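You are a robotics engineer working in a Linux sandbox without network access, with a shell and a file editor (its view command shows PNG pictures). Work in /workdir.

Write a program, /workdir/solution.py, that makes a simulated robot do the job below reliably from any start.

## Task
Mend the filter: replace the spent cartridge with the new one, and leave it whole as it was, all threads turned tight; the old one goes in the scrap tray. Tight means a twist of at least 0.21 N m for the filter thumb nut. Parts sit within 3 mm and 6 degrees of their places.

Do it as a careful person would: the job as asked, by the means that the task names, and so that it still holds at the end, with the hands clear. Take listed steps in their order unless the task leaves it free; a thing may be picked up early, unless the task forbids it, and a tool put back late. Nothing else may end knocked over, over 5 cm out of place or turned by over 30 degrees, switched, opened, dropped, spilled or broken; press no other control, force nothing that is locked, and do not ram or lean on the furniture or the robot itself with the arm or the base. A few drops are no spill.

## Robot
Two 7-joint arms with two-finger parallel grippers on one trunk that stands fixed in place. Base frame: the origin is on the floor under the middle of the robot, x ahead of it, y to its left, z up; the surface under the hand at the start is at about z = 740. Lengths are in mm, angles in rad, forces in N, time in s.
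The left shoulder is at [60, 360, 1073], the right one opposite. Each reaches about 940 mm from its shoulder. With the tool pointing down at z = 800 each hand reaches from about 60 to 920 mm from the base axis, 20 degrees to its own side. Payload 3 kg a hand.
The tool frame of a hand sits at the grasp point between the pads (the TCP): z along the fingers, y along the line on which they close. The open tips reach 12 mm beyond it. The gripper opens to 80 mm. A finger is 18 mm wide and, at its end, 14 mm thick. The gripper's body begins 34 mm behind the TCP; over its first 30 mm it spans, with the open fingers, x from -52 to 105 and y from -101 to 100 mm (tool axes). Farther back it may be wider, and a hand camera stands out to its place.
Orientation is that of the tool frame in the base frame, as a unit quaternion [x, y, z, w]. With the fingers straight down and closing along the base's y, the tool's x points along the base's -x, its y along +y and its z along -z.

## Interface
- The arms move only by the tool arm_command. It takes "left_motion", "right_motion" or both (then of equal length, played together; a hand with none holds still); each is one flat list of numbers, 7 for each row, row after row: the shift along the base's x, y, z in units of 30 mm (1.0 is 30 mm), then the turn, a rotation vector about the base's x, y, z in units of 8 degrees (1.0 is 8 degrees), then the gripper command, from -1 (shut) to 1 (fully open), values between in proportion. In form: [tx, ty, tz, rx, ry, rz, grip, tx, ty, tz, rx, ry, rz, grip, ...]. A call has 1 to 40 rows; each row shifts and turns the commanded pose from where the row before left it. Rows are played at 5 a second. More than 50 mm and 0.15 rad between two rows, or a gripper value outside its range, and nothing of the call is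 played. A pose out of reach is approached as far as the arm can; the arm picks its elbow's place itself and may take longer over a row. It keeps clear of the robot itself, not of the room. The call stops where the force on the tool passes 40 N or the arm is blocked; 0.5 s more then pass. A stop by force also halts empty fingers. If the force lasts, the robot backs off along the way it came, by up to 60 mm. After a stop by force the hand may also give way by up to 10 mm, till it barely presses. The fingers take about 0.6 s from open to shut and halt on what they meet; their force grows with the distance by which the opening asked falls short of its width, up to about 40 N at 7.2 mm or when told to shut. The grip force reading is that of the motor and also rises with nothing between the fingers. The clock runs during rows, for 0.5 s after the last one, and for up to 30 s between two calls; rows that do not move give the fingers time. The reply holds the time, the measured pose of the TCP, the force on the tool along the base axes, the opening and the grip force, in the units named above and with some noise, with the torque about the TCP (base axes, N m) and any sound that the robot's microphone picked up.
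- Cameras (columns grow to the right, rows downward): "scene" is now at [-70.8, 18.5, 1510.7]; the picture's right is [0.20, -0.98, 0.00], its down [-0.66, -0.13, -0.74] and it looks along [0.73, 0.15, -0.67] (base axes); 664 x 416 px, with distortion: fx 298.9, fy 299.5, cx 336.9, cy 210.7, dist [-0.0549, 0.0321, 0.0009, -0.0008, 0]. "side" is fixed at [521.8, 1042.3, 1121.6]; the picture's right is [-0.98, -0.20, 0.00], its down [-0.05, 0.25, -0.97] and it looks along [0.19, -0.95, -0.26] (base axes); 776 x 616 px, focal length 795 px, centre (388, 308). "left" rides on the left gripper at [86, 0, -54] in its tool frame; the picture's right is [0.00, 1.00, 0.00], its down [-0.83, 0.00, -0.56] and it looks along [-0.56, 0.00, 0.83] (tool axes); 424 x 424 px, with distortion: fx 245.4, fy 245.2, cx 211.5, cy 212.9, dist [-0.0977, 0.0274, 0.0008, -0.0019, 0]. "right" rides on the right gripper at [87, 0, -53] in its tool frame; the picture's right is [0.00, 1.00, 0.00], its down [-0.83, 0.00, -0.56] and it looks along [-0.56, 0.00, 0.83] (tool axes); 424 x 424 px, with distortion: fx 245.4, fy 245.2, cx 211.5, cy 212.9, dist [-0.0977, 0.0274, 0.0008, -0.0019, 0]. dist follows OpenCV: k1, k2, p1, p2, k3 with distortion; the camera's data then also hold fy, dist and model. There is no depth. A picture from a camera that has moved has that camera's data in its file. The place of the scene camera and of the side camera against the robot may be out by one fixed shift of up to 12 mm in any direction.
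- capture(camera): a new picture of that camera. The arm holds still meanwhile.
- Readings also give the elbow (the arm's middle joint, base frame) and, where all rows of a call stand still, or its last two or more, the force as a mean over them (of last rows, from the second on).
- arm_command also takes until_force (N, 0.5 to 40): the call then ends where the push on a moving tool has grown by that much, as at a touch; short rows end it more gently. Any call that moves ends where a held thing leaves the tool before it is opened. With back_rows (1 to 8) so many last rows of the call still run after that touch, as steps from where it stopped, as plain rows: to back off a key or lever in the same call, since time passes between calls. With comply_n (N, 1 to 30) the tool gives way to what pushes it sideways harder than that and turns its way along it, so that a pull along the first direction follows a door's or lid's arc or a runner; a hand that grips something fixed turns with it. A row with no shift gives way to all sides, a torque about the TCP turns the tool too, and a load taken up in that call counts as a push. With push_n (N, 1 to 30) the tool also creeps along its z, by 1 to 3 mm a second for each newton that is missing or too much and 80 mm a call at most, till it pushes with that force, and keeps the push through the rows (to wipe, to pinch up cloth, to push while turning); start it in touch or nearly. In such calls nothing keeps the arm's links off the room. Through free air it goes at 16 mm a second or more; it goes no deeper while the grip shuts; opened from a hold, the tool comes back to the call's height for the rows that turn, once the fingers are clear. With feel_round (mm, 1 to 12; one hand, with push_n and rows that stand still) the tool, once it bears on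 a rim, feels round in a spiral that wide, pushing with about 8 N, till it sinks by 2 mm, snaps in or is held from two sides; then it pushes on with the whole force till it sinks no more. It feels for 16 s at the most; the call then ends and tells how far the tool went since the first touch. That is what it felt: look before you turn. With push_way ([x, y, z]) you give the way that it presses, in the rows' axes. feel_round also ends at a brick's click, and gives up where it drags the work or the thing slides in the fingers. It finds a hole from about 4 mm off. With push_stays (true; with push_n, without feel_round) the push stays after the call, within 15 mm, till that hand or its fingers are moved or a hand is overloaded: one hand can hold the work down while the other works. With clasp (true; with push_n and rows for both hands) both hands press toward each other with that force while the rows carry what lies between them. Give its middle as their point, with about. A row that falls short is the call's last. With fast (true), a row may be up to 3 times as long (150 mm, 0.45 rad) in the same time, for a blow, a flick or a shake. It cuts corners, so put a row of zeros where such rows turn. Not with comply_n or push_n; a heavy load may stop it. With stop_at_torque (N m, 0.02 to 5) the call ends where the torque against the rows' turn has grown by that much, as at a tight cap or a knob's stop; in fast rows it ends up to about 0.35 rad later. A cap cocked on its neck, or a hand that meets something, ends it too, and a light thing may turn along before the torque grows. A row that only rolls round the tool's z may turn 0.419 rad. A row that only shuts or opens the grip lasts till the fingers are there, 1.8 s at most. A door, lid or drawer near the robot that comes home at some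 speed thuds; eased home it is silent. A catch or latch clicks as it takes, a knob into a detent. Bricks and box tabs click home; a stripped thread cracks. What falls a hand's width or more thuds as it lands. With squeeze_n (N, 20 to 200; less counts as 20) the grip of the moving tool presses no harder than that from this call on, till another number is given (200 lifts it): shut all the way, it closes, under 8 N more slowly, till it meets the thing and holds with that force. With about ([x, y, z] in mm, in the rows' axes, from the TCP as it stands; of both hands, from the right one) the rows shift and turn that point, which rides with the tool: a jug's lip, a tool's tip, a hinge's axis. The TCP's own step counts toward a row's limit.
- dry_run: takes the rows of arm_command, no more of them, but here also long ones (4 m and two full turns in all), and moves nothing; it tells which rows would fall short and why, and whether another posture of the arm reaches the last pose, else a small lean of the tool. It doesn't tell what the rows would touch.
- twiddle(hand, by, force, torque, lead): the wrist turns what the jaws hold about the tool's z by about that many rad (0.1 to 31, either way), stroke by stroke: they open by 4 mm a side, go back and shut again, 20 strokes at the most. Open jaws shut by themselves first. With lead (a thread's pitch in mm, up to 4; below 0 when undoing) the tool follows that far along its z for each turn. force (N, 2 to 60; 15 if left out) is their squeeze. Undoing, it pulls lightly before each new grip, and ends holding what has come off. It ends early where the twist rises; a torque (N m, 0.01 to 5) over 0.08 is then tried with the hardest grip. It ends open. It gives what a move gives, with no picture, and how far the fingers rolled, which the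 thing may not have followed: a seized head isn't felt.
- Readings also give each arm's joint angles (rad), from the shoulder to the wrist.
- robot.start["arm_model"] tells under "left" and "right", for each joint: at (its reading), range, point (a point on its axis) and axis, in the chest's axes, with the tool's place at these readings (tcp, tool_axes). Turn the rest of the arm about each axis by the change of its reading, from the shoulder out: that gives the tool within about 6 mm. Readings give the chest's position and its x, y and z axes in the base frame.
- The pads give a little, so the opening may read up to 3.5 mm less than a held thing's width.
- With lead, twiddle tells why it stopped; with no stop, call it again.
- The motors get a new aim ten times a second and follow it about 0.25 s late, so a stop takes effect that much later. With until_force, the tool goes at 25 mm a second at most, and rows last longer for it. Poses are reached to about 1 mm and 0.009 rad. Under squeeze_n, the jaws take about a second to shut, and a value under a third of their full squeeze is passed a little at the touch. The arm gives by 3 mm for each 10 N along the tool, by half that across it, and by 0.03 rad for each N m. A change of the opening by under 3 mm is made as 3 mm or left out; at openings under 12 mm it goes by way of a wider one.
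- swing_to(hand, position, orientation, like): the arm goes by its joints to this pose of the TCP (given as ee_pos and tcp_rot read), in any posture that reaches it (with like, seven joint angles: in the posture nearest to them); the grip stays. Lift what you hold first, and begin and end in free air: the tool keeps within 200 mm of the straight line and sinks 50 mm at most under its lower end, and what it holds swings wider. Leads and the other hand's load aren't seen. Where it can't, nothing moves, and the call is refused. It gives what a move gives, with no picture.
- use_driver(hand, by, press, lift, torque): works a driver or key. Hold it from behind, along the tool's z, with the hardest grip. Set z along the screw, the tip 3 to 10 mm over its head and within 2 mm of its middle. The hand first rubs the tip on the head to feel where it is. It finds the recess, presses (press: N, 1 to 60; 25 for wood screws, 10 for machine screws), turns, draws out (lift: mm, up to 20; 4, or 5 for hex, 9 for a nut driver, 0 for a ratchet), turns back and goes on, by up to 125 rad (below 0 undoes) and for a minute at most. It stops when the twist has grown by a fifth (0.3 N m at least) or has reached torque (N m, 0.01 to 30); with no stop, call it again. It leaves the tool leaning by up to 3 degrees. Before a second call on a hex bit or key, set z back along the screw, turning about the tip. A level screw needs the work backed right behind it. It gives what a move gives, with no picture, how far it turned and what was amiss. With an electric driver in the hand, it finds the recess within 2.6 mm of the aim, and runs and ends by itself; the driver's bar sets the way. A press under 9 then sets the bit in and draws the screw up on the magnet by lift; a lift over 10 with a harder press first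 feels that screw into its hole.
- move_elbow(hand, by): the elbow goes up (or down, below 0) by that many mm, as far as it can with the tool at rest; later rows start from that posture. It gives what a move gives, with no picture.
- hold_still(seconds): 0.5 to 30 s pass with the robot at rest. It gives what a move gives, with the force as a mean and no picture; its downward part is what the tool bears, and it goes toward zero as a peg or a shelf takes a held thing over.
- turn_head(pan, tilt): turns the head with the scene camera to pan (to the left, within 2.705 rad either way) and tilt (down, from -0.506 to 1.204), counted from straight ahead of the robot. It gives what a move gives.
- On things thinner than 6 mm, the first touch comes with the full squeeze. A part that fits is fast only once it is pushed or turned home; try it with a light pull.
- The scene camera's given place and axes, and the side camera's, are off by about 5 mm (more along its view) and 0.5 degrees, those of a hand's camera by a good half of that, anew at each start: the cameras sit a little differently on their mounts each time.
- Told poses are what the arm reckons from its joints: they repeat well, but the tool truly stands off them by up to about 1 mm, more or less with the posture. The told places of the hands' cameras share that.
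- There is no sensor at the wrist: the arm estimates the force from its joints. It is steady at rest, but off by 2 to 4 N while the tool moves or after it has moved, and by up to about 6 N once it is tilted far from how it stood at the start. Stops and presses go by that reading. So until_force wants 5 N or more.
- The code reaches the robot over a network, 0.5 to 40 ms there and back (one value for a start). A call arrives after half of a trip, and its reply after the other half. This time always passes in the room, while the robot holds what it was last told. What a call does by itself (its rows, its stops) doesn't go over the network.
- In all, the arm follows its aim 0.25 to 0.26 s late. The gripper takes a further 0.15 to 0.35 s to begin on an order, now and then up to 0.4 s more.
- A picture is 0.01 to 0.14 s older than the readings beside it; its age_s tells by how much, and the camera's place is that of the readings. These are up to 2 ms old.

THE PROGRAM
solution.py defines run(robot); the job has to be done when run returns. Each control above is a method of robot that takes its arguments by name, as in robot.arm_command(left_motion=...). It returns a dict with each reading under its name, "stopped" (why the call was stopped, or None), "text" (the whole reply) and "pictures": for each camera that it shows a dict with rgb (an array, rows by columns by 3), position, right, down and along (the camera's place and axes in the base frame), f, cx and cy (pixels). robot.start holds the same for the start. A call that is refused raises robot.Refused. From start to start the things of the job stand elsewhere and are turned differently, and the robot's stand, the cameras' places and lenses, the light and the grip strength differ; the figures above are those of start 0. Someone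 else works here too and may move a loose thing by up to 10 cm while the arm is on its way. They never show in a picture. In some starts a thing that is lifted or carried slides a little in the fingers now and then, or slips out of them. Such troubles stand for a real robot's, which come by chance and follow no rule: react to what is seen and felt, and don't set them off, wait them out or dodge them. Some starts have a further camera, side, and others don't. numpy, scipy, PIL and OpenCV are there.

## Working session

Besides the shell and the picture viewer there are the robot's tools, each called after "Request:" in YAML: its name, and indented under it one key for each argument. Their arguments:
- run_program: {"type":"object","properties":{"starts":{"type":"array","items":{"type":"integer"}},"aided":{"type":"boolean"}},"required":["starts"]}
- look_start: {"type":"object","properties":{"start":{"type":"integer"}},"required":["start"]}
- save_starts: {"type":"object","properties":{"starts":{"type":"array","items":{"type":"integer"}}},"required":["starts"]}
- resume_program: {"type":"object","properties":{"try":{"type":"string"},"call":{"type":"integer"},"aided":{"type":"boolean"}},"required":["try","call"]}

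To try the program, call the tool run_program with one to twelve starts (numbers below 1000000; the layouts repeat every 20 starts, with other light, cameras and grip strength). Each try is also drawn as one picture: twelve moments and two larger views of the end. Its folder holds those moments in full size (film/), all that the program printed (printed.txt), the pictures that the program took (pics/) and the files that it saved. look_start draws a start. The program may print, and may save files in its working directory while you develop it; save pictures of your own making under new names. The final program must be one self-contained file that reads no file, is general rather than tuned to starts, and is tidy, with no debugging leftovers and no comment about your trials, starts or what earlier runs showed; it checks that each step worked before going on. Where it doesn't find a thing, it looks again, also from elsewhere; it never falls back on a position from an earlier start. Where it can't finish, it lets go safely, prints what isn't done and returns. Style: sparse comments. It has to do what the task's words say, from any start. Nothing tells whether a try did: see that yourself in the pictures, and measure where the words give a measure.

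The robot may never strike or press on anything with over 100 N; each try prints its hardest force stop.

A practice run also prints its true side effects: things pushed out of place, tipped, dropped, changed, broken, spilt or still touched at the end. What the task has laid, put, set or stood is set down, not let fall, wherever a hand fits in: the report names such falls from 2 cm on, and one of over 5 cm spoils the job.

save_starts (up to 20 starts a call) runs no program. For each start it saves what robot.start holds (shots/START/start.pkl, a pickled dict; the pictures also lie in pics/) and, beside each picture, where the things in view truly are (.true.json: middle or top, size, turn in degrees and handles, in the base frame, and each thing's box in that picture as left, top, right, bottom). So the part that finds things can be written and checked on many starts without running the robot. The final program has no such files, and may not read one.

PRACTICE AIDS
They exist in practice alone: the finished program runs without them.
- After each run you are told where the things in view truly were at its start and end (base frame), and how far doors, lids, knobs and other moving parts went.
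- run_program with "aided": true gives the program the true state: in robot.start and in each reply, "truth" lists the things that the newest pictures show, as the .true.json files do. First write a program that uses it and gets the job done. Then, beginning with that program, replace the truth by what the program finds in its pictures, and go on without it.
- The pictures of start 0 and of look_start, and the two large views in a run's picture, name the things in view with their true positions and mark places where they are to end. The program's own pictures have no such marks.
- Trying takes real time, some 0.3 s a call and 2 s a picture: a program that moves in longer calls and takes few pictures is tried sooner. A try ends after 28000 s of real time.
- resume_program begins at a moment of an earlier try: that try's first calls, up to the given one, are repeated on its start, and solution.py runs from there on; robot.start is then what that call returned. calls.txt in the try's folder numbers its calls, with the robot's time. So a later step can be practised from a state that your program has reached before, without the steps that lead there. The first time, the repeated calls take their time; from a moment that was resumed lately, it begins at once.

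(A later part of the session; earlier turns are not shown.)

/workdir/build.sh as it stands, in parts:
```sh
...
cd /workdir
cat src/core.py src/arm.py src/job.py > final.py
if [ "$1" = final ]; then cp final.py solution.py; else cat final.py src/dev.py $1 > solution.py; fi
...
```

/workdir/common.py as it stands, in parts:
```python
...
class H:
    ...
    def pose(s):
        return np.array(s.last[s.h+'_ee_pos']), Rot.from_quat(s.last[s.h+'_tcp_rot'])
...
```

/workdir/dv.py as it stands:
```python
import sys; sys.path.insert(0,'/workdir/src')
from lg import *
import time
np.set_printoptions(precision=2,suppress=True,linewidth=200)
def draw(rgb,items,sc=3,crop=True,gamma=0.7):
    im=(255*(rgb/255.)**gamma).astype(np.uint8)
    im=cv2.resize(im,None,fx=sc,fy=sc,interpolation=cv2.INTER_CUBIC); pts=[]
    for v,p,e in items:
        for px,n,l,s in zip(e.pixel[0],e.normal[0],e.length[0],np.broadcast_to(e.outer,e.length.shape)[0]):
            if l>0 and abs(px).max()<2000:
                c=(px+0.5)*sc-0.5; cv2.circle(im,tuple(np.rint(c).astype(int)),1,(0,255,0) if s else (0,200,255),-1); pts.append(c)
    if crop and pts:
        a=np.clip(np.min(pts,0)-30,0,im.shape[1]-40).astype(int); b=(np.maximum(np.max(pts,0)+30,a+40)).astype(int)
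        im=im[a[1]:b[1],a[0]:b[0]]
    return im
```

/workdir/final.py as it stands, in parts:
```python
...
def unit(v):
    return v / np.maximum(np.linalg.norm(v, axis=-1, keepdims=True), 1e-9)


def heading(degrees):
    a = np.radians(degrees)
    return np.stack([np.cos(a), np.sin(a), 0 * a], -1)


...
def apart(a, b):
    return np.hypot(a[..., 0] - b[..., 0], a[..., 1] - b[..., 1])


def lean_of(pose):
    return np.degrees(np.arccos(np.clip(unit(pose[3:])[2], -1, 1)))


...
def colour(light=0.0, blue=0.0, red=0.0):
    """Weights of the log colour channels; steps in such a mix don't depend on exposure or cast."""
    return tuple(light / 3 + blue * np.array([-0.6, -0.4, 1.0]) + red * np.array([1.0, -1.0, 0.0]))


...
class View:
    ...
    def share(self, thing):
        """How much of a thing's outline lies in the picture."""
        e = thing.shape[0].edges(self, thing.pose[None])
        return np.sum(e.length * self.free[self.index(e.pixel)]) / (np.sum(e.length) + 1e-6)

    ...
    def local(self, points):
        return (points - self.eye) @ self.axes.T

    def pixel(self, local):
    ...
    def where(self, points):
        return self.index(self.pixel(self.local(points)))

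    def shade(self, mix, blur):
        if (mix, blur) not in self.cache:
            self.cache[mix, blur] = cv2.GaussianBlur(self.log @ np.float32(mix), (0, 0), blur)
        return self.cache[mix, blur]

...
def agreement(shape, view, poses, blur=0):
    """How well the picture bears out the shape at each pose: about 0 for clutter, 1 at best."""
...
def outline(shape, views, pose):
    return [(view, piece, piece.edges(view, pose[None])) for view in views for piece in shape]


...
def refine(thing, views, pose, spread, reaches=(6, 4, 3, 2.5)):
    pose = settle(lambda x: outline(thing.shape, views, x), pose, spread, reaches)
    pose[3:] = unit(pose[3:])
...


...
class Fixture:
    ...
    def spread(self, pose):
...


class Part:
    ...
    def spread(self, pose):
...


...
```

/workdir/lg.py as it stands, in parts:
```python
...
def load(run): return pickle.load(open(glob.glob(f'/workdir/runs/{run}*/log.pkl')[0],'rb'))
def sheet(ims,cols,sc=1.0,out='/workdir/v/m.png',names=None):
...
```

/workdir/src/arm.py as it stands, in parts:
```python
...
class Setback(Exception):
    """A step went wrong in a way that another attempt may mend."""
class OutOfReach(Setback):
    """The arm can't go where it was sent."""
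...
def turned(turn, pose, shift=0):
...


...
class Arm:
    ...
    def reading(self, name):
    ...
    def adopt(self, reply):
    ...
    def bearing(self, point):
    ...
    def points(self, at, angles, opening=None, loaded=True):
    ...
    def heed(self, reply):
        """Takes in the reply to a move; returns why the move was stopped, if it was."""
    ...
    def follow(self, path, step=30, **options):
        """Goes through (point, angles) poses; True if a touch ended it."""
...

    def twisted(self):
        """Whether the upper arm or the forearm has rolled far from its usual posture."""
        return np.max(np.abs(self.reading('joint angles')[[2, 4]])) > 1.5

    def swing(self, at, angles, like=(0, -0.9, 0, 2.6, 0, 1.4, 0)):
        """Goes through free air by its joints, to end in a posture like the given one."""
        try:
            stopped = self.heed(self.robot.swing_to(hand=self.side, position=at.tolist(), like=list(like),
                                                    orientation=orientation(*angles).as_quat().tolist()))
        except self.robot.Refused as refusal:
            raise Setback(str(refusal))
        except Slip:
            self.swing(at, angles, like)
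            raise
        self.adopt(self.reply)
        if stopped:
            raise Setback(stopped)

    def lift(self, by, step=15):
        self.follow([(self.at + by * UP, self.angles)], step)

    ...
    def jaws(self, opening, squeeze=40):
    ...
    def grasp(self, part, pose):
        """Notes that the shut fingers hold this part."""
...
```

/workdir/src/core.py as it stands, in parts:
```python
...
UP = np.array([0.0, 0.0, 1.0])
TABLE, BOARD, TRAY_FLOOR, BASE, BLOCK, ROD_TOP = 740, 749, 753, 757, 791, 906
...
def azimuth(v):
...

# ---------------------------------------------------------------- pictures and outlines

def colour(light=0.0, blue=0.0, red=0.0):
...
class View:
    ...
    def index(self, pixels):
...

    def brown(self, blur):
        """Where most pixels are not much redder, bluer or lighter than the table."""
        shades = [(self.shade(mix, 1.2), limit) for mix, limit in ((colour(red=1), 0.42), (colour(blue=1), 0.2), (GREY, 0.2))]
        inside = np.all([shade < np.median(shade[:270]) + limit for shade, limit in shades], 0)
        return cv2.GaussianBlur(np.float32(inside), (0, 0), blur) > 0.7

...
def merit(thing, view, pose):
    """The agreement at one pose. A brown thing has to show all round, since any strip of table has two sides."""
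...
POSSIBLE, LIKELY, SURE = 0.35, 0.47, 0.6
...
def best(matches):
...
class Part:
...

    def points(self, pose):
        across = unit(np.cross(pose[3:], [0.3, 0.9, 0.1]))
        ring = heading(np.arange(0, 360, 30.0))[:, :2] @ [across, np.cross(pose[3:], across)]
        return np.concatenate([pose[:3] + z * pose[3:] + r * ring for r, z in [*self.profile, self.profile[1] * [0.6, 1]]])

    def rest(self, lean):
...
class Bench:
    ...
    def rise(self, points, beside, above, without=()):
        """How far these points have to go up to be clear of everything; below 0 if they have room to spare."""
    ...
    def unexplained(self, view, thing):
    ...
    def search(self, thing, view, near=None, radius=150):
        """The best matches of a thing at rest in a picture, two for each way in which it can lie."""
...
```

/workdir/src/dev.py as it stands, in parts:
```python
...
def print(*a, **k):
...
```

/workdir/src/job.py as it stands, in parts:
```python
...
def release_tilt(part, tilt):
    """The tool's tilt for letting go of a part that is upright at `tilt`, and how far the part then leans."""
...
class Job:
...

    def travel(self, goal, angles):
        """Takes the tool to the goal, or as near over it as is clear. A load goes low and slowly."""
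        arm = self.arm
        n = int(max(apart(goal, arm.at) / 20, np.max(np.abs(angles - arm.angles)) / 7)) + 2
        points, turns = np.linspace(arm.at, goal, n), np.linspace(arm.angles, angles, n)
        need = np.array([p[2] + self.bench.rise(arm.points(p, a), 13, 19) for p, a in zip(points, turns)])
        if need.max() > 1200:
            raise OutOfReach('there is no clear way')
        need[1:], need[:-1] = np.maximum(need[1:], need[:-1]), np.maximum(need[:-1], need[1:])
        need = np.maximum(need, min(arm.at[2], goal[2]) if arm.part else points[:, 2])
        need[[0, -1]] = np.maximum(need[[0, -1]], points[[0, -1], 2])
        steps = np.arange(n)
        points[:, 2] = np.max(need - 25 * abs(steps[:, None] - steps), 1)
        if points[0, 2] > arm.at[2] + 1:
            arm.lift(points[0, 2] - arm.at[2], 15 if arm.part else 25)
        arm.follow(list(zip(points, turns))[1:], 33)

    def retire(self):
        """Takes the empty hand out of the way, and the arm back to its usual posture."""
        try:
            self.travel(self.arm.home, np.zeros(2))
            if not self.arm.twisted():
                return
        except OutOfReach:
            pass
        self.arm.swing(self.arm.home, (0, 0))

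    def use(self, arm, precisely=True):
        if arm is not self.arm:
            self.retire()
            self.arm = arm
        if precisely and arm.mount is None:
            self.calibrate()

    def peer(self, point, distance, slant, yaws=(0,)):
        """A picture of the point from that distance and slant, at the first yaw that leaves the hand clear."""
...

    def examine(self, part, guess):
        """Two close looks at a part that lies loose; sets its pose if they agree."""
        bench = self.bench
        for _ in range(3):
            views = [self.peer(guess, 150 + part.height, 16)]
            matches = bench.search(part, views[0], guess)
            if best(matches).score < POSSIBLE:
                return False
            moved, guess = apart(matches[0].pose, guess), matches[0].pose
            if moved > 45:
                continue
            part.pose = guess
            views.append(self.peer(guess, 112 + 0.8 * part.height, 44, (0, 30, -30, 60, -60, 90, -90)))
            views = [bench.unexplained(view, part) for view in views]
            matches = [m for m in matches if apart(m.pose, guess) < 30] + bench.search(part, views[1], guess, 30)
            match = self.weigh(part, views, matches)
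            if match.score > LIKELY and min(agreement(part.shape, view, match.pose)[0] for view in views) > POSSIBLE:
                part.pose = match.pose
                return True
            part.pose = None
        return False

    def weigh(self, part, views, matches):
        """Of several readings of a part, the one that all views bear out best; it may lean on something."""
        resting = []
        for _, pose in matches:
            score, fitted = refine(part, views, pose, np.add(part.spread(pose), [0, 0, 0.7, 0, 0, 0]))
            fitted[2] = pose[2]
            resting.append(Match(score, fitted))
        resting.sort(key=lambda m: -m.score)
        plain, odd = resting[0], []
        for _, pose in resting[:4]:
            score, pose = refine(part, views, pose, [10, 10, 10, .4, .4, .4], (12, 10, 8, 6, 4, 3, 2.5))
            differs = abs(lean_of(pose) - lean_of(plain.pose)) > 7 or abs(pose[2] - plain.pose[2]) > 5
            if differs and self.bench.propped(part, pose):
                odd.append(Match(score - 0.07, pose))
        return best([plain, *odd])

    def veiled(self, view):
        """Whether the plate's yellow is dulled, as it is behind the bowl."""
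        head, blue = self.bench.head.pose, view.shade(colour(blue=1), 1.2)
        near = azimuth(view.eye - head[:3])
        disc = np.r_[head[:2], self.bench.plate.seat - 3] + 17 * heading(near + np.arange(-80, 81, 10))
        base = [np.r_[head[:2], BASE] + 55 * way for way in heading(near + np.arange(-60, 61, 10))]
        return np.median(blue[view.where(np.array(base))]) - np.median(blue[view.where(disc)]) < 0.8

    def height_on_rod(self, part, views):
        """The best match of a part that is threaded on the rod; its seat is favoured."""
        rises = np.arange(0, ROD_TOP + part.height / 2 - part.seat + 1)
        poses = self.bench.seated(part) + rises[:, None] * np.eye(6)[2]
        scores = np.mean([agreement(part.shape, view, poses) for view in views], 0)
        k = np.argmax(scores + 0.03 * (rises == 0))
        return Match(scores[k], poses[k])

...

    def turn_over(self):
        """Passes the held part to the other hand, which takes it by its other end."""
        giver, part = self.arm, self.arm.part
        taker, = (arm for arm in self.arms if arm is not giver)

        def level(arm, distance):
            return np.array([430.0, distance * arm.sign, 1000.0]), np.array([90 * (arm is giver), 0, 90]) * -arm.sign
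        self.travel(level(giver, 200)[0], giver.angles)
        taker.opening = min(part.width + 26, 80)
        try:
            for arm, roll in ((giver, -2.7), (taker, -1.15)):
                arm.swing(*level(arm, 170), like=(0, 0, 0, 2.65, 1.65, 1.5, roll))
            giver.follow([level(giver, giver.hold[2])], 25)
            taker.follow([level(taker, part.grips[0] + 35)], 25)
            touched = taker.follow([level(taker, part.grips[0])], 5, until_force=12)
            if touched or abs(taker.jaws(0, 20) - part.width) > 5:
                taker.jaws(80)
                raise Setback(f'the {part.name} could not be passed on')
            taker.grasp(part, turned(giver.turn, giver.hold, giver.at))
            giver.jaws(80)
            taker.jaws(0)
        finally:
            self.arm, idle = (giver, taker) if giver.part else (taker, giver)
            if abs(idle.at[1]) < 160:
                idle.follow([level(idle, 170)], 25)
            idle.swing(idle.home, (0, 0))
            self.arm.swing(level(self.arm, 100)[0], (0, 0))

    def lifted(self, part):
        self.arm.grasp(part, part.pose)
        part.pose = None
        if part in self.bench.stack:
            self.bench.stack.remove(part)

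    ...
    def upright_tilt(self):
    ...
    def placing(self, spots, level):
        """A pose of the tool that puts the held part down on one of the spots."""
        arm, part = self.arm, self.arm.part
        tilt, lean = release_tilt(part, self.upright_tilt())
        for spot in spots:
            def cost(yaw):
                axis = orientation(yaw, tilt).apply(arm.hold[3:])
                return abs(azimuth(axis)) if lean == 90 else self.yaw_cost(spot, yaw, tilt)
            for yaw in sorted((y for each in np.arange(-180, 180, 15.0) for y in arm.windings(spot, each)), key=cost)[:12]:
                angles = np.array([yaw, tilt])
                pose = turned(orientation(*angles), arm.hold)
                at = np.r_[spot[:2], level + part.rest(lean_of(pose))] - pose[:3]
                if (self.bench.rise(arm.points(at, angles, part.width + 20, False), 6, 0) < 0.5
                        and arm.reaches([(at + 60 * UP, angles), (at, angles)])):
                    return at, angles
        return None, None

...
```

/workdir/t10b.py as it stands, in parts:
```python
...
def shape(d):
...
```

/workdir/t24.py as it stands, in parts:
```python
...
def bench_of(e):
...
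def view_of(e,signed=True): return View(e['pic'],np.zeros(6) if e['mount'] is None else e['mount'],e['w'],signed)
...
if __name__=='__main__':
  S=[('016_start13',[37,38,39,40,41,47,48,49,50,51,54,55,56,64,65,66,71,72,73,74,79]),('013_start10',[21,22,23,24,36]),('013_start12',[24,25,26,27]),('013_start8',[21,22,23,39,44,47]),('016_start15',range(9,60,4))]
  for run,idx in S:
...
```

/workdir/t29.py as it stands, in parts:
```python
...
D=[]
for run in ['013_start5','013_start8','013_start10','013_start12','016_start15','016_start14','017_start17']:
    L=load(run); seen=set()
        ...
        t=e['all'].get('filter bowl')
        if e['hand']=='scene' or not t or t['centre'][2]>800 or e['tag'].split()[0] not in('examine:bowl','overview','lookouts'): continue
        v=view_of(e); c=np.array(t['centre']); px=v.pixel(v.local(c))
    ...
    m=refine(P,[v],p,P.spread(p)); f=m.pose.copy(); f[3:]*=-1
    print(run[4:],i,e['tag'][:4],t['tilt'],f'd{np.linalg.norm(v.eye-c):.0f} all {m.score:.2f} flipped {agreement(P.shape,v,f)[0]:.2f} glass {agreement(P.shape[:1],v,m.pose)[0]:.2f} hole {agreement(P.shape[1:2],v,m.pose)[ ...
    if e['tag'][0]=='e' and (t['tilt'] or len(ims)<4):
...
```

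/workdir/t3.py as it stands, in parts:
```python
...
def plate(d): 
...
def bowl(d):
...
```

Request:
resume_program:
  try: "022_start18"
  call: 329
  aided: true

```text
start 18: the program ran to its end; ended at 799 s after 21 calls; force stops 0; side effects: none; picture: runs/024_start18/film.png
truly, at the start (base frame, mm): filter head middle [653.0, 4.0, 828.0], turned -88.0 degrees; new cartridge middle [599.0, -251.0, 786.0], turned 34.0 degrees; pressure plate middle [653.0, 4.0, 874.0], turned -88.0 degrees; filter bowl middle [653.0, 4.0, 840.0], turned -88.0 degrees; filter thumb nut middle [653.0, 4.0, 896.0], turned -88.0 degrees; spent cartridge middle [653.0, 4.0, 828.0], turned -88.0 degrees; scrap top [581.0, 176.0, 753.0], turned -84.0 degrees; filter parts board middle [642.0, -18.0, 744.0], turned -84.0 degrees; scrap tray middle [581.0, 176.0, 764.0], turned -84.0 degrees
truly, at the end (base frame, mm): filter head middle [653.0, 4.0, 828.0], turned -89.0 degrees; new cartridge middle [654.0, 5.0, 828.0], turned 49.0 degrees; pressure plate middle [654.0, 4.0, 874.0], turned 92.0 degrees; filter bowl middle [535.0, -46.0, 778.0], turned 93.0 degrees; filter thumb nut middle [420.0, 90.0, 748.0], turned -148.0 degrees; spent cartridge middle [582.0, 178.0, 790.0], turned -74.0 degrees; scrap top [581.0, 176.0, 753.0], turned -84.0 degrees; filter parts board middle [641.0, -18.0, 744.0], turned -84.0 degrees; scrap tray middle [581.0, 176.0, 764.0], turned -84.0 degrees
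start 775.8 [465. -72. 866.] [-0.86  0.96  1.38  2.57 -2.21  0.95  1.83] [ 295. -511. 1242.] None
[14.99 40.05]
   up 777.0 [466. -71. 866.] [-0.68  0.56  1.22  2.51 -2.16  0.64  2.07] [ 258. -422. 1325.] None
    777.7 [466. -71. 896.] [-0.83  0.56  1.38  2.54 -2.05  0.65  1.95] [ 241. -438. 1333.] None
   up 778.8 [466. -71. 896.] [-0.71  0.37  1.25  2.51 -2.05  0.49  2.07] [ 216. -390. 1358.] None
    780.0 [ 432. -138.  960.] [-1.61  0.5   2.03  2.74 -1.48  0.5   1.47] [ 129. -482. 1368.] None
   up 781.4 [ 432. -138.  959.] [-2.04  0.29  2.44  2.76 -1.29  0.27  1.39] [  94. -412. 1394.] None
    782.5 [ 398. -205. 1023.] [-2.06  0.81  2.43  2.87 -0.89  0.77  0.94] [  21. -548. 1337.] None
   up 783.6 [ 398. -205. 1023.] [-2.33  0.69  2.71  2.9  -0.62  0.63  0.75] [ -14. -489. 1364.] None
    784.7 [ 364. -273. 1086.] [-2.18  1.07  2.56  2.8  -0.62  1.21  0.73] [ -41. -587. 1285.] None
   up 785.9 [ 364. -272. 1086.] [-2.52  0.93  2.84  2.82 -0.33  1.07  0.48] [ -93. -501. 1324.] None
    787.0 [ 330. -340. 1150.] [-2.32  1.12  2.65  2.62 -0.44  1.58  0.58] [ -83. -572. 1277.] None
   up 788.1 [ 330. -339. 1150.] [-2.53  1.03  2.77  2.63 -0.31  1.51  0.42] [-113. -516. 1302.] None
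    789.2 [ 394. -272. 1120.] [-2.16  0.82  2.56  2.55 -0.42  1.35  0.66] [  -5. -538. 1339.] None
   up 790.4 [ 394. -272. 1120.] [-2.53  0.71  2.85  2.57 -0.2   1.26  0.44] [ -46. -462. 1365.] None
    791.5 [ 458. -204. 1090.] [-2.14  0.45  2.57  2.41 -0.26  1.14  0.59] [  57. -447. 1388.] None
   up 792.6 [ 458. -204. 1090.] [-2.31  0.41  2.72  2.42 -0.18  1.12  0.52] [  45. -426. 1393.] None
    793.7 [ 522. -137. 1060.] [-1.96  0.12  2.42  2.2  -0.09  1.04  0.52] [ 120. -357. 1394.] None
    794.8 [ 586.  -68. 1030.] [-1.94 -0.27  2.4   1.91  0.21  1.04  0.36] [ 164. -248. 1362.] None
    795.9 [ 650.   -2. 1000.] [-2.06 -0.61  2.45  1.53  0.41  1.16  0.33] [ 215. -178. 1295.] None
    797.1 [567. -38. 981.] [-1.87 -0.34  2.39  1.97  0.29  0.94  0.38] [ 162. -221. 1351.] None
    798.2 [484. -74. 962.] [-1.68 -0.06  2.27  2.33  0.07  0.78  0.54] [ 131. -294. 1385.] None
    799.2 [429. -99. 949.] [-1.74  0.14  2.35  2.53 -0.15  0.7   0.73] [ 120. -356. 1394.] None
```

```bash
cd /workdir && cat > t31.py <<'E'
from t24 import *
ims=[]
for run in ['013_start5','013_start12','016_start15','017_start17','018_start17','022_start18','022_start17']:
    L=load(run)
    for i,e in enumerate(L):
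        if e['tag'].split()[0]!='examine:bowl' or e['poses']['bowl'] is None or L[i-1]['tag']!=e['tag']: continue
        B=bench_of(e); P=B.bowl; views=[view_of(L[i-1]),view_of(e)]; t=e['all']['filter bowl']
        if apart(P.pose,np.array(t['centre']))>10: continue
        m=refine(P,views,P.pose,P.spread(P.pose)); pose=m.pose
        across=unit(np.cross(pose[3:],[0.3,0.9,0.1])); ring=heading(np.arange(0,360,15.0))[:,:2]@[across,np.cross(pose[3:],across)]
        d=[]
        for v in views:
            bl=v.shade(colour(blue=1),1.2); ends=[np.concatenate([pose[:3]+s*46*pose[3:]+r*ring for r in (9,14,19)]) for s in (1,-1)]
            d.append(np.median(bl[v.where(ends[0])])-np.median(bl[v.where(ends[1])]))
            if t['tilt']==90:
                b=np.clip((bl-np.median(bl))*400+80,0,255).astype(np.uint8); im=np.dstack([b]*3).copy()
                px=v.pixel(v.local(pose[:3]+60*pose[3:])); cv2.circle(im,tuple(px.astype(int)),4,(255,0,0),-1); cv2.putText(im,f'{d[-1]:.2f}',(5,20),0,0.6,(0,255,0),2); ims.append(im[:300])
        print(run,i,'true',t['tilt'],'est',round(lean_of(pose)),f'{m.score:.2f}',np.array(d))
sheet(ims,4,0.8)
E
python t31.py
```

```text
013_start5 48 true 0 est 0 0.60 [0.   0.07]
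013_start12 52 true 0 est 0 0.58 [0.01 0.12]
016_start15 20 true 90 est 90 0.79 [ 0.   -0.03]
016_start15 25 true 90 est 90 0.77 [-0.01  0.01]
016_start15 30 true 90 est 90 0.71 [-0.05 -0.05]
016_start15 38 true 0 est 0 0.78 [0.07 0.03]
017_start17 51 true 180 est 180 0.50 [0.1  0.05]
017_start17 53 true 180 est 180 0.50 [0.1  0.04]
018_start17 28 true 180 est 180 0.50 [0.09 0.03]
022_start18 26 true 180 est 180 0.47 [0.11 0.01]
022_start18 71 true 90 est 90 0.68 [0.06 0.02]
022_start17 28 true 180 est 180 0.42 [0.08 0.05]
022_start17 30 true 180 est 180 0.46 [0.09 0.05]
022_start17 32 true 180 est 180 0.48 [0.08 0.05]
022_start17 39 true 180 est 180 0.56 [0.12 0.05]
022_start17 41 true 180 est 180 0.48 [0.08 0.05]
022_start17 43 true 180 est 180 0.50 [0.09 0.06]
022_start17 49 true 180 est 180 0.49 [0.09 0.05]
```

View /workdir/v/m.png

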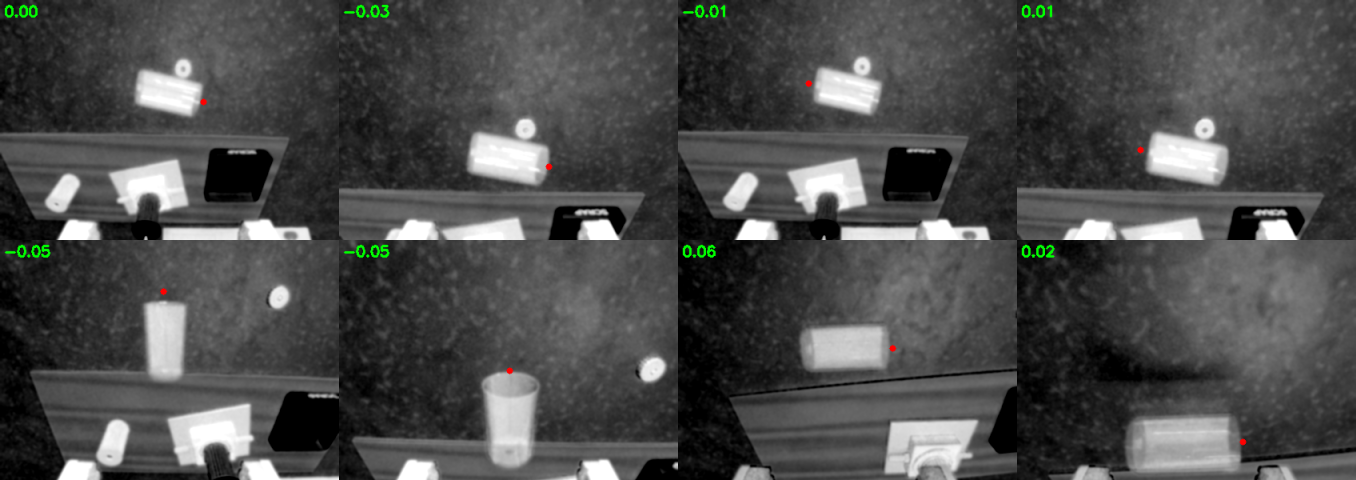

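```bash
cd /workdir && cat > t32.py <<'E'
from t24 import *
ims=[]
for run,I in (('022_start17',[28,30,39]),('022_start18',[26]),('018_start18',[28,70,75])):
    L=load(run)
    for i in I:
        e=L[i]; B=bench_of(e); P=B.bowl; views=[view_of(L[i-1]),view_of(e)]
        m=refine(P,views,P.pose,P.spread(P.pose))
        print(run,i,lean_of(m.pose),[(round(agreement(P.shape[:1],v,m.pose)[0],2),round(agreement(P.shape[1:2],v,m.pose)[0],2),round(v.share(P),2)) for v in views])
        v=views[1]; bl=v.shade(colour(blue=1),1.2); bl=np.clip((bl-np.median(bl))*400+80,0,255).astype(np.uint8)
        ims+=[draw(e['pic']['rgb'],outline(P.shape,[v],m.pose),2)[:330,:230], draw(np.dstack([bl]*3),outline(P.shape,[v],m.pose),2,gamma=1)[:330,:230]]
sheet(ims,6)
E
python t32.py
```

```text
022_start17 28 180.0 [(np.float64(0.61), np.float64(0.75), np.float64(1.0)), (np.float64(0.2), np.float64(0.19), np.float64(1.0))]
022_start17 30 180.0 [(np.float64(0.63), np.float64(0.75), np.float64(1.0)), (np.float64(0.27), np.float64(0.23), np.float64(1.0))]
022_start17 39 180.0 [(np.float64(0.76), np.float64(0.81), np.float64(1.0)), (np.float64(0.33), np.float64(0.42), np.float64(1.0))]
022_start18 26 180.0 [(np.float64(0.5), np.float64(0.79), np.float64(1.0)), (np.float64(0.37), np.float64(0.51), np.float64(1.0))]
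018_start18 28 0.0 [(np.float64(0.53), np.float64(0.89), np.float64(1.0)), (np.float64(0.51), np.float64(0.6), np.float64(1.0))]
018_start18 70 0.0 [(np.float64(0.52), np.float64(0.87), np.float64(1.0)), (np.float64(0.52), np.float64(0.59), np.float64(1.0))]
018_start18 75 0.0 [(np.float64(0.53), np.float64(0.89), np.float64(1.0)), (np.float64(0.51), np.float64(0.65), np.float64(1.0))]
```

View /workdir/v/m.png

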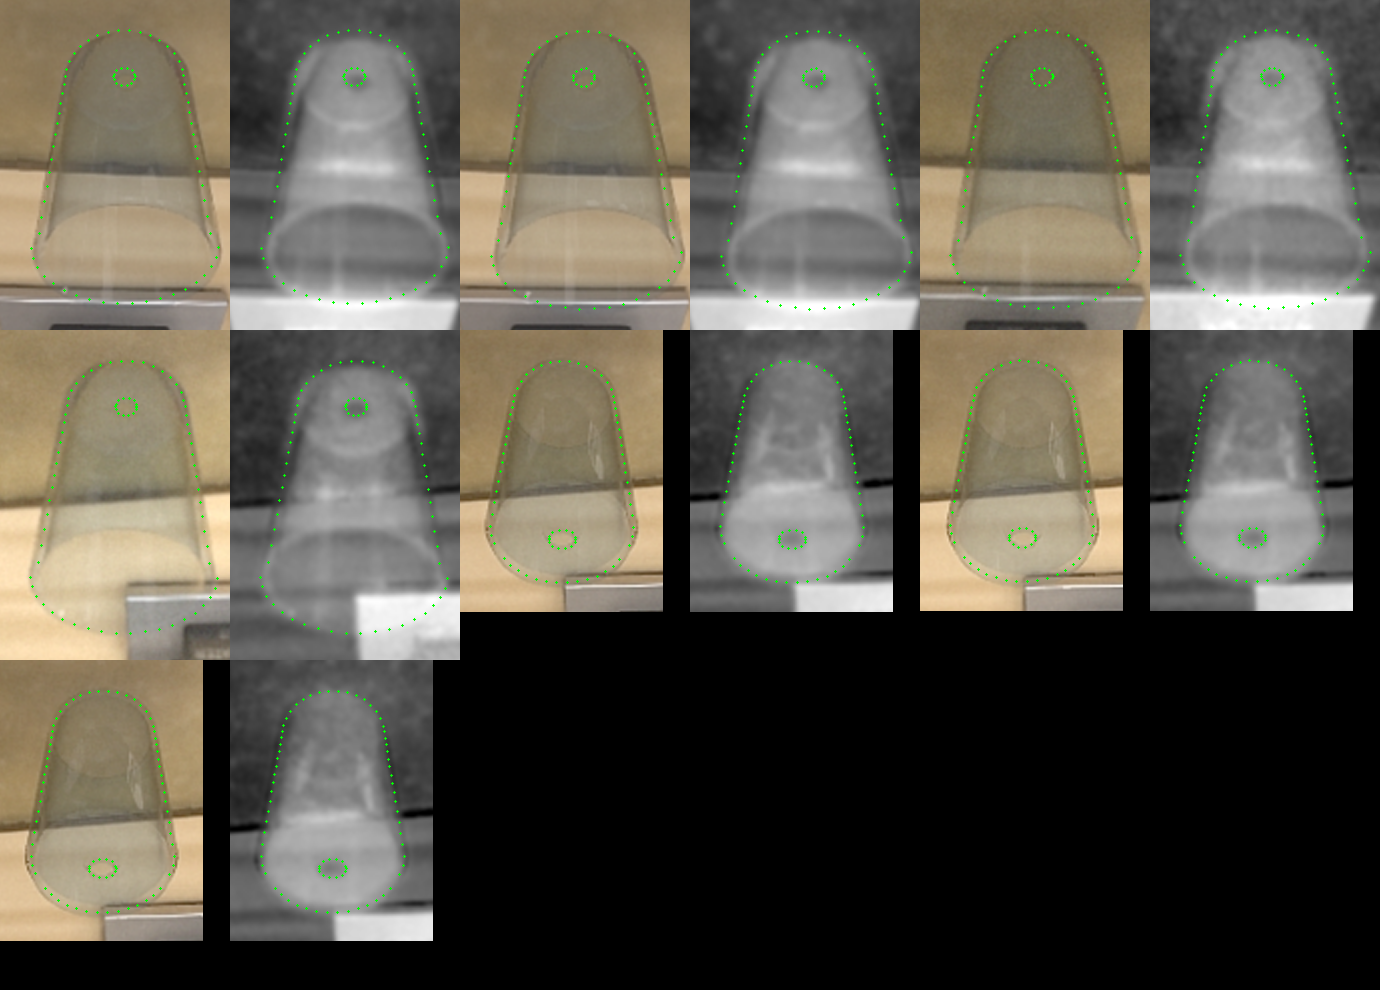

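```bash
cd /workdir && python - <<'E'
s=open('src/core.py').read()
s=s.replace('''    def points(self, pose):
        across = unit(np.cross(pose[3:], [0.3, 0.9, 0.1]))
        ring = heading(np.arange(0, 360, 30.0))[:, :2] @ [across, np.cross(pose[3:], across)]
        return np.concatenate([pose[:3] + z * pose[3:] + r * ring for r, z in [*self.profile, self.profile[1] * [0.6, 1]]])
''','''    def points(self, pose):
        return rings(pose, [*self.profile, self.profile[1] * [0.6, 1]])
''')
s=s.replace('''# ---------------------------------------------------------------- pictures and outlines
''','''def rings(pose, profile):
    """Points on circles (radius, height) round the axis of a pose."""
    across = unit(np.cross(pose[3:], [0.3, 0.9, 0.1]))
    ring = heading(np.arange(0, 360, 30.0))[:, :2] @ [across, np.cross(pose[3:], across)]
    return np.concatenate([pose[:3] + z * pose[3:] + r * ring for r, z in profile])


# ---------------------------------------------------------------- pictures and outlines
''')
s=s.replace('''    def brown(self, blur):''','''    def blue(self, points):
        return np.median(self.shade(colour(blue=1), 1.2)[self.where(points)])

    def brown(self, blur):''')
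open('src/core.py','w').write(s)

s=open('src/job.py').read()
a=s.index("    def examine(self, part, guess):"); b=s.index("    def weigh(")
s=s[:a]+'''    def examine(self, part, guess):
        """Two close looks at a part that lies loose; sets its pose if they agree."""
        bench = self.bench
        for aside in (0, 50, -50):
            views = [self.peer(guess, 150 + part.height, 16)]
            matches = bench.search(part, views[0], guess)
            if best(matches).score < POSSIBLE:
                return False
            moved, guess = apart(matches[0].pose, guess), matches[0].pose
            if moved > 45:
                continue
            part.pose, lying = guess, 30 < lean_of(guess) < 150
            yaws = sorted(range(-90, 91, 30), key=lambda y: abs((y - lying * azimuth(guess[3:]) - aside + 90) % 180 - 90))
            views.append(self.peer(guess, 112 + 0.8 * part.height, 44, yaws))
            views = [bench.unexplained(view, part) for view in views]
            matches = [m for m in matches if apart(m.pose, guess) < 30] + bench.search(part, views[1], guess, 30)
            score, part.pose = self.weigh(part, views, matches)
            worse, better = sorted(merit(part, view, part.pose) for view in views)
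            if score > LIKELY and worse > POSSIBLE or better > SURE and worse > 0.2:
                if part is bench.bowl and lying:
                    self.find_closed_end(views)
                return True
            part.pose = None
        return False

    def find_closed_end(self, views):
        """Points the lying bowl's axis at its closed end, which is the bluer one."""
        pose = self.bench.bowl.pose
        top, foot = (rings(pose, [(r, z) for r in (9, 12, 16, 19)]) for z in (46, -46))
        if sum(view.blue(top) - view.blue(foot) for view in views) < 0:
            pose[3:] *= -1

'''+s[b:]
a=s.index("    def veiled(self, view):"); b=s.index("    def height_on_rod(")
s=s[:a]+'''    def veiled(self, view):
        """Whether the plate's yellow is dulled, as it is behind the bowl."""
        head = self.bench.head.pose
        near = azimuth(view.eye - head[:3])
        disc = np.r_[head[:2], self.bench.plate.seat - 3] + 17 * heading(near + np.arange(-80, 81, 10))
        base = np.r_[head[:2], BASE] + 55 * heading(near + np.arange(-60, 61, 10))
        return view.blue(base) - view.blue(disc) < 0.8

'''+s[b:]
s=s.replace("    def travel(self, goal, angles):","    def travel(self, goal, angles, swings=2):")
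s=s.replace('''        arm.follow(list(zip(points, turns))[1:], 33)
''','''        path, stage = list(zip(points, turns)), 4 if arm.side == 'right' else n
        for first in range(1, n, stage):
            if arm.winged():
                arm.raise_elbow()
                if swings and abs(arm.reading('joint angles')[0]) > 1.3:
                    self.untwist()
                    return self.travel(goal, angles, swings - 1)
            arm.follow(path[first:first + stage], 33)

    def untwist(self):
        """Rises into free air and brings the arm back to its usual posture there."""
        arm = self.arm
        with suppress(OutOfReach):
            arm.lift(max(self.bench.rise(arm.points(arm.at, arm.angles), 100, 70), 0), 25)
        with suppress(OutOfReach):
            arm.swing(arm.at, arm.angles)
''')
a=s.index("    def retire(self):"); b=s.index("    def use(")
s=s[:a]+'''    def retire(self):
        """Takes the empty hand out of the way, and the arm back to its usual posture."""
        with suppress(OutOfReach):
            self.travel(self.arm.home, np.zeros(2))
            if not self.arm.twisted():
                return
        self.arm.swing(self.arm.home, (0, 0))

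'''+s[b:]
a=s.index("    def turn_over(self):"); b=s.index("    def lifted(")
s=s[:a]+'''    def turn_over(self):
        """Passes the held part to the other hand, which takes it by its other end."""
        giver, part = self.arm, self.arm.part
        taker, = (arm for arm in self.arms if arm is not giver)

        def pose(arm, distance, bank=90):
            return np.array([430.0, 50 + distance * arm.sign, 1000.0]), np.array([90 * (arm is giver), 0, bank]) * -arm.sign
        taker.opening = min(part.width + 26, 80)
        try:
            for self.arm in (giver, taker):
                at, angles = pose(self.arm, 220, 0)
                self.travel(at, angles[:2])
                self.arm.swing(at, angles)
        finally:
            self.arm = giver
        try:
            giver.follow([pose(giver, 160), pose(giver, giver.hold[2])], 25)
            taker.follow([pose(taker, 160), pose(taker, part.grips[0] + 35)], 25)
            touched = taker.follow([pose(taker, part.grips[0])], 5, until_force=12)
            if touched or abs(taker.jaws(0, 20) - part.width) > 5:
                taker.jaws(80)
                raise Setback(f'the {part.name} could not be passed on')
            taker.grasp(part, turned(giver.turn, giver.hold, giver.at))
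            giver.jaws(80)
            taker.jaws(0)
        finally:
            self.arm, idle = (giver, taker) if giver.part else (taker, giver)
            for arm in (idle, self.arm):
                arm.unbank(pose(arm, 160), pose(arm, 220, 0))
            self.arm, busy = idle, self.arm
            self.use(busy, False)

'''+s[b:]
s=s.replace('''        tilt, lean = release_tilt(part, self.upright_tilt())
        for spot''','''        tilt, lean = release_tilt(part, self.upright_tilt() if abs(self.upright_tilt()) < 150 else 0)
        for spot''')
open('src/job.py','w').write(s)

s=open('src/arm.py').read()
s=s.replace('''    def twisted(self):''','''    def unbank(self, clear, upright):
        """Draws a level hand back and points it down again, even if its load slips meanwhile."""
        try:
            self.follow([clear, upright] if abs(self.turn.apply(UP)[2]) < 0.5 else [upright], 25)
        except Slip:
            self.follow([upright], 25)
        self.angles = self.angles[:2]

    def winged(self):
        """Whether the elbow sticks out toward the wall on the right."""
        return self.reading('elbow')[1] < -430

    def raise_elbow(self):
        with suppress(self.robot.Refused):
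            self.heed(self.robot.move_elbow(hand=self.side, by=200))
            self.adopt(self.reply)

    def twisted(self):''')
a=s.index("    def swing("); b=s.index("    def lift(")
s=s[:a]+'''    def swing(self, at, angles):
        """Goes through free air by its joints, to end in its usual posture."""
        out = self.sign * np.radians(self.bearing(at))
        like = [-out, 0, 0, 2.4, 0, 1, self.sign * np.radians(angles[0]) - out]
        try:
            stopped = self.heed(self.robot.swing_to(hand=self.side, position=at.tolist(), like=like,
                                                    orientation=orientation(*angles).as_quat().tolist()))
        except self.robot.Refused as refusal:
            raise OutOfReach(str(refusal))
        self.adopt(self.reply)
        if stopped:
            raise Setback(stopped)

'''+s[b:]
open('src/arm.py','w').write(s)
E
grep -n "wound" src/arm.py
```

```text
67:        wound = self.bearing(self.at) + self.sign * np.degrees(self.reading('joint angles')[6])
68:        yaw = wound + (azimuth(across) - 90 - wound + 180) % 360 - 180
```

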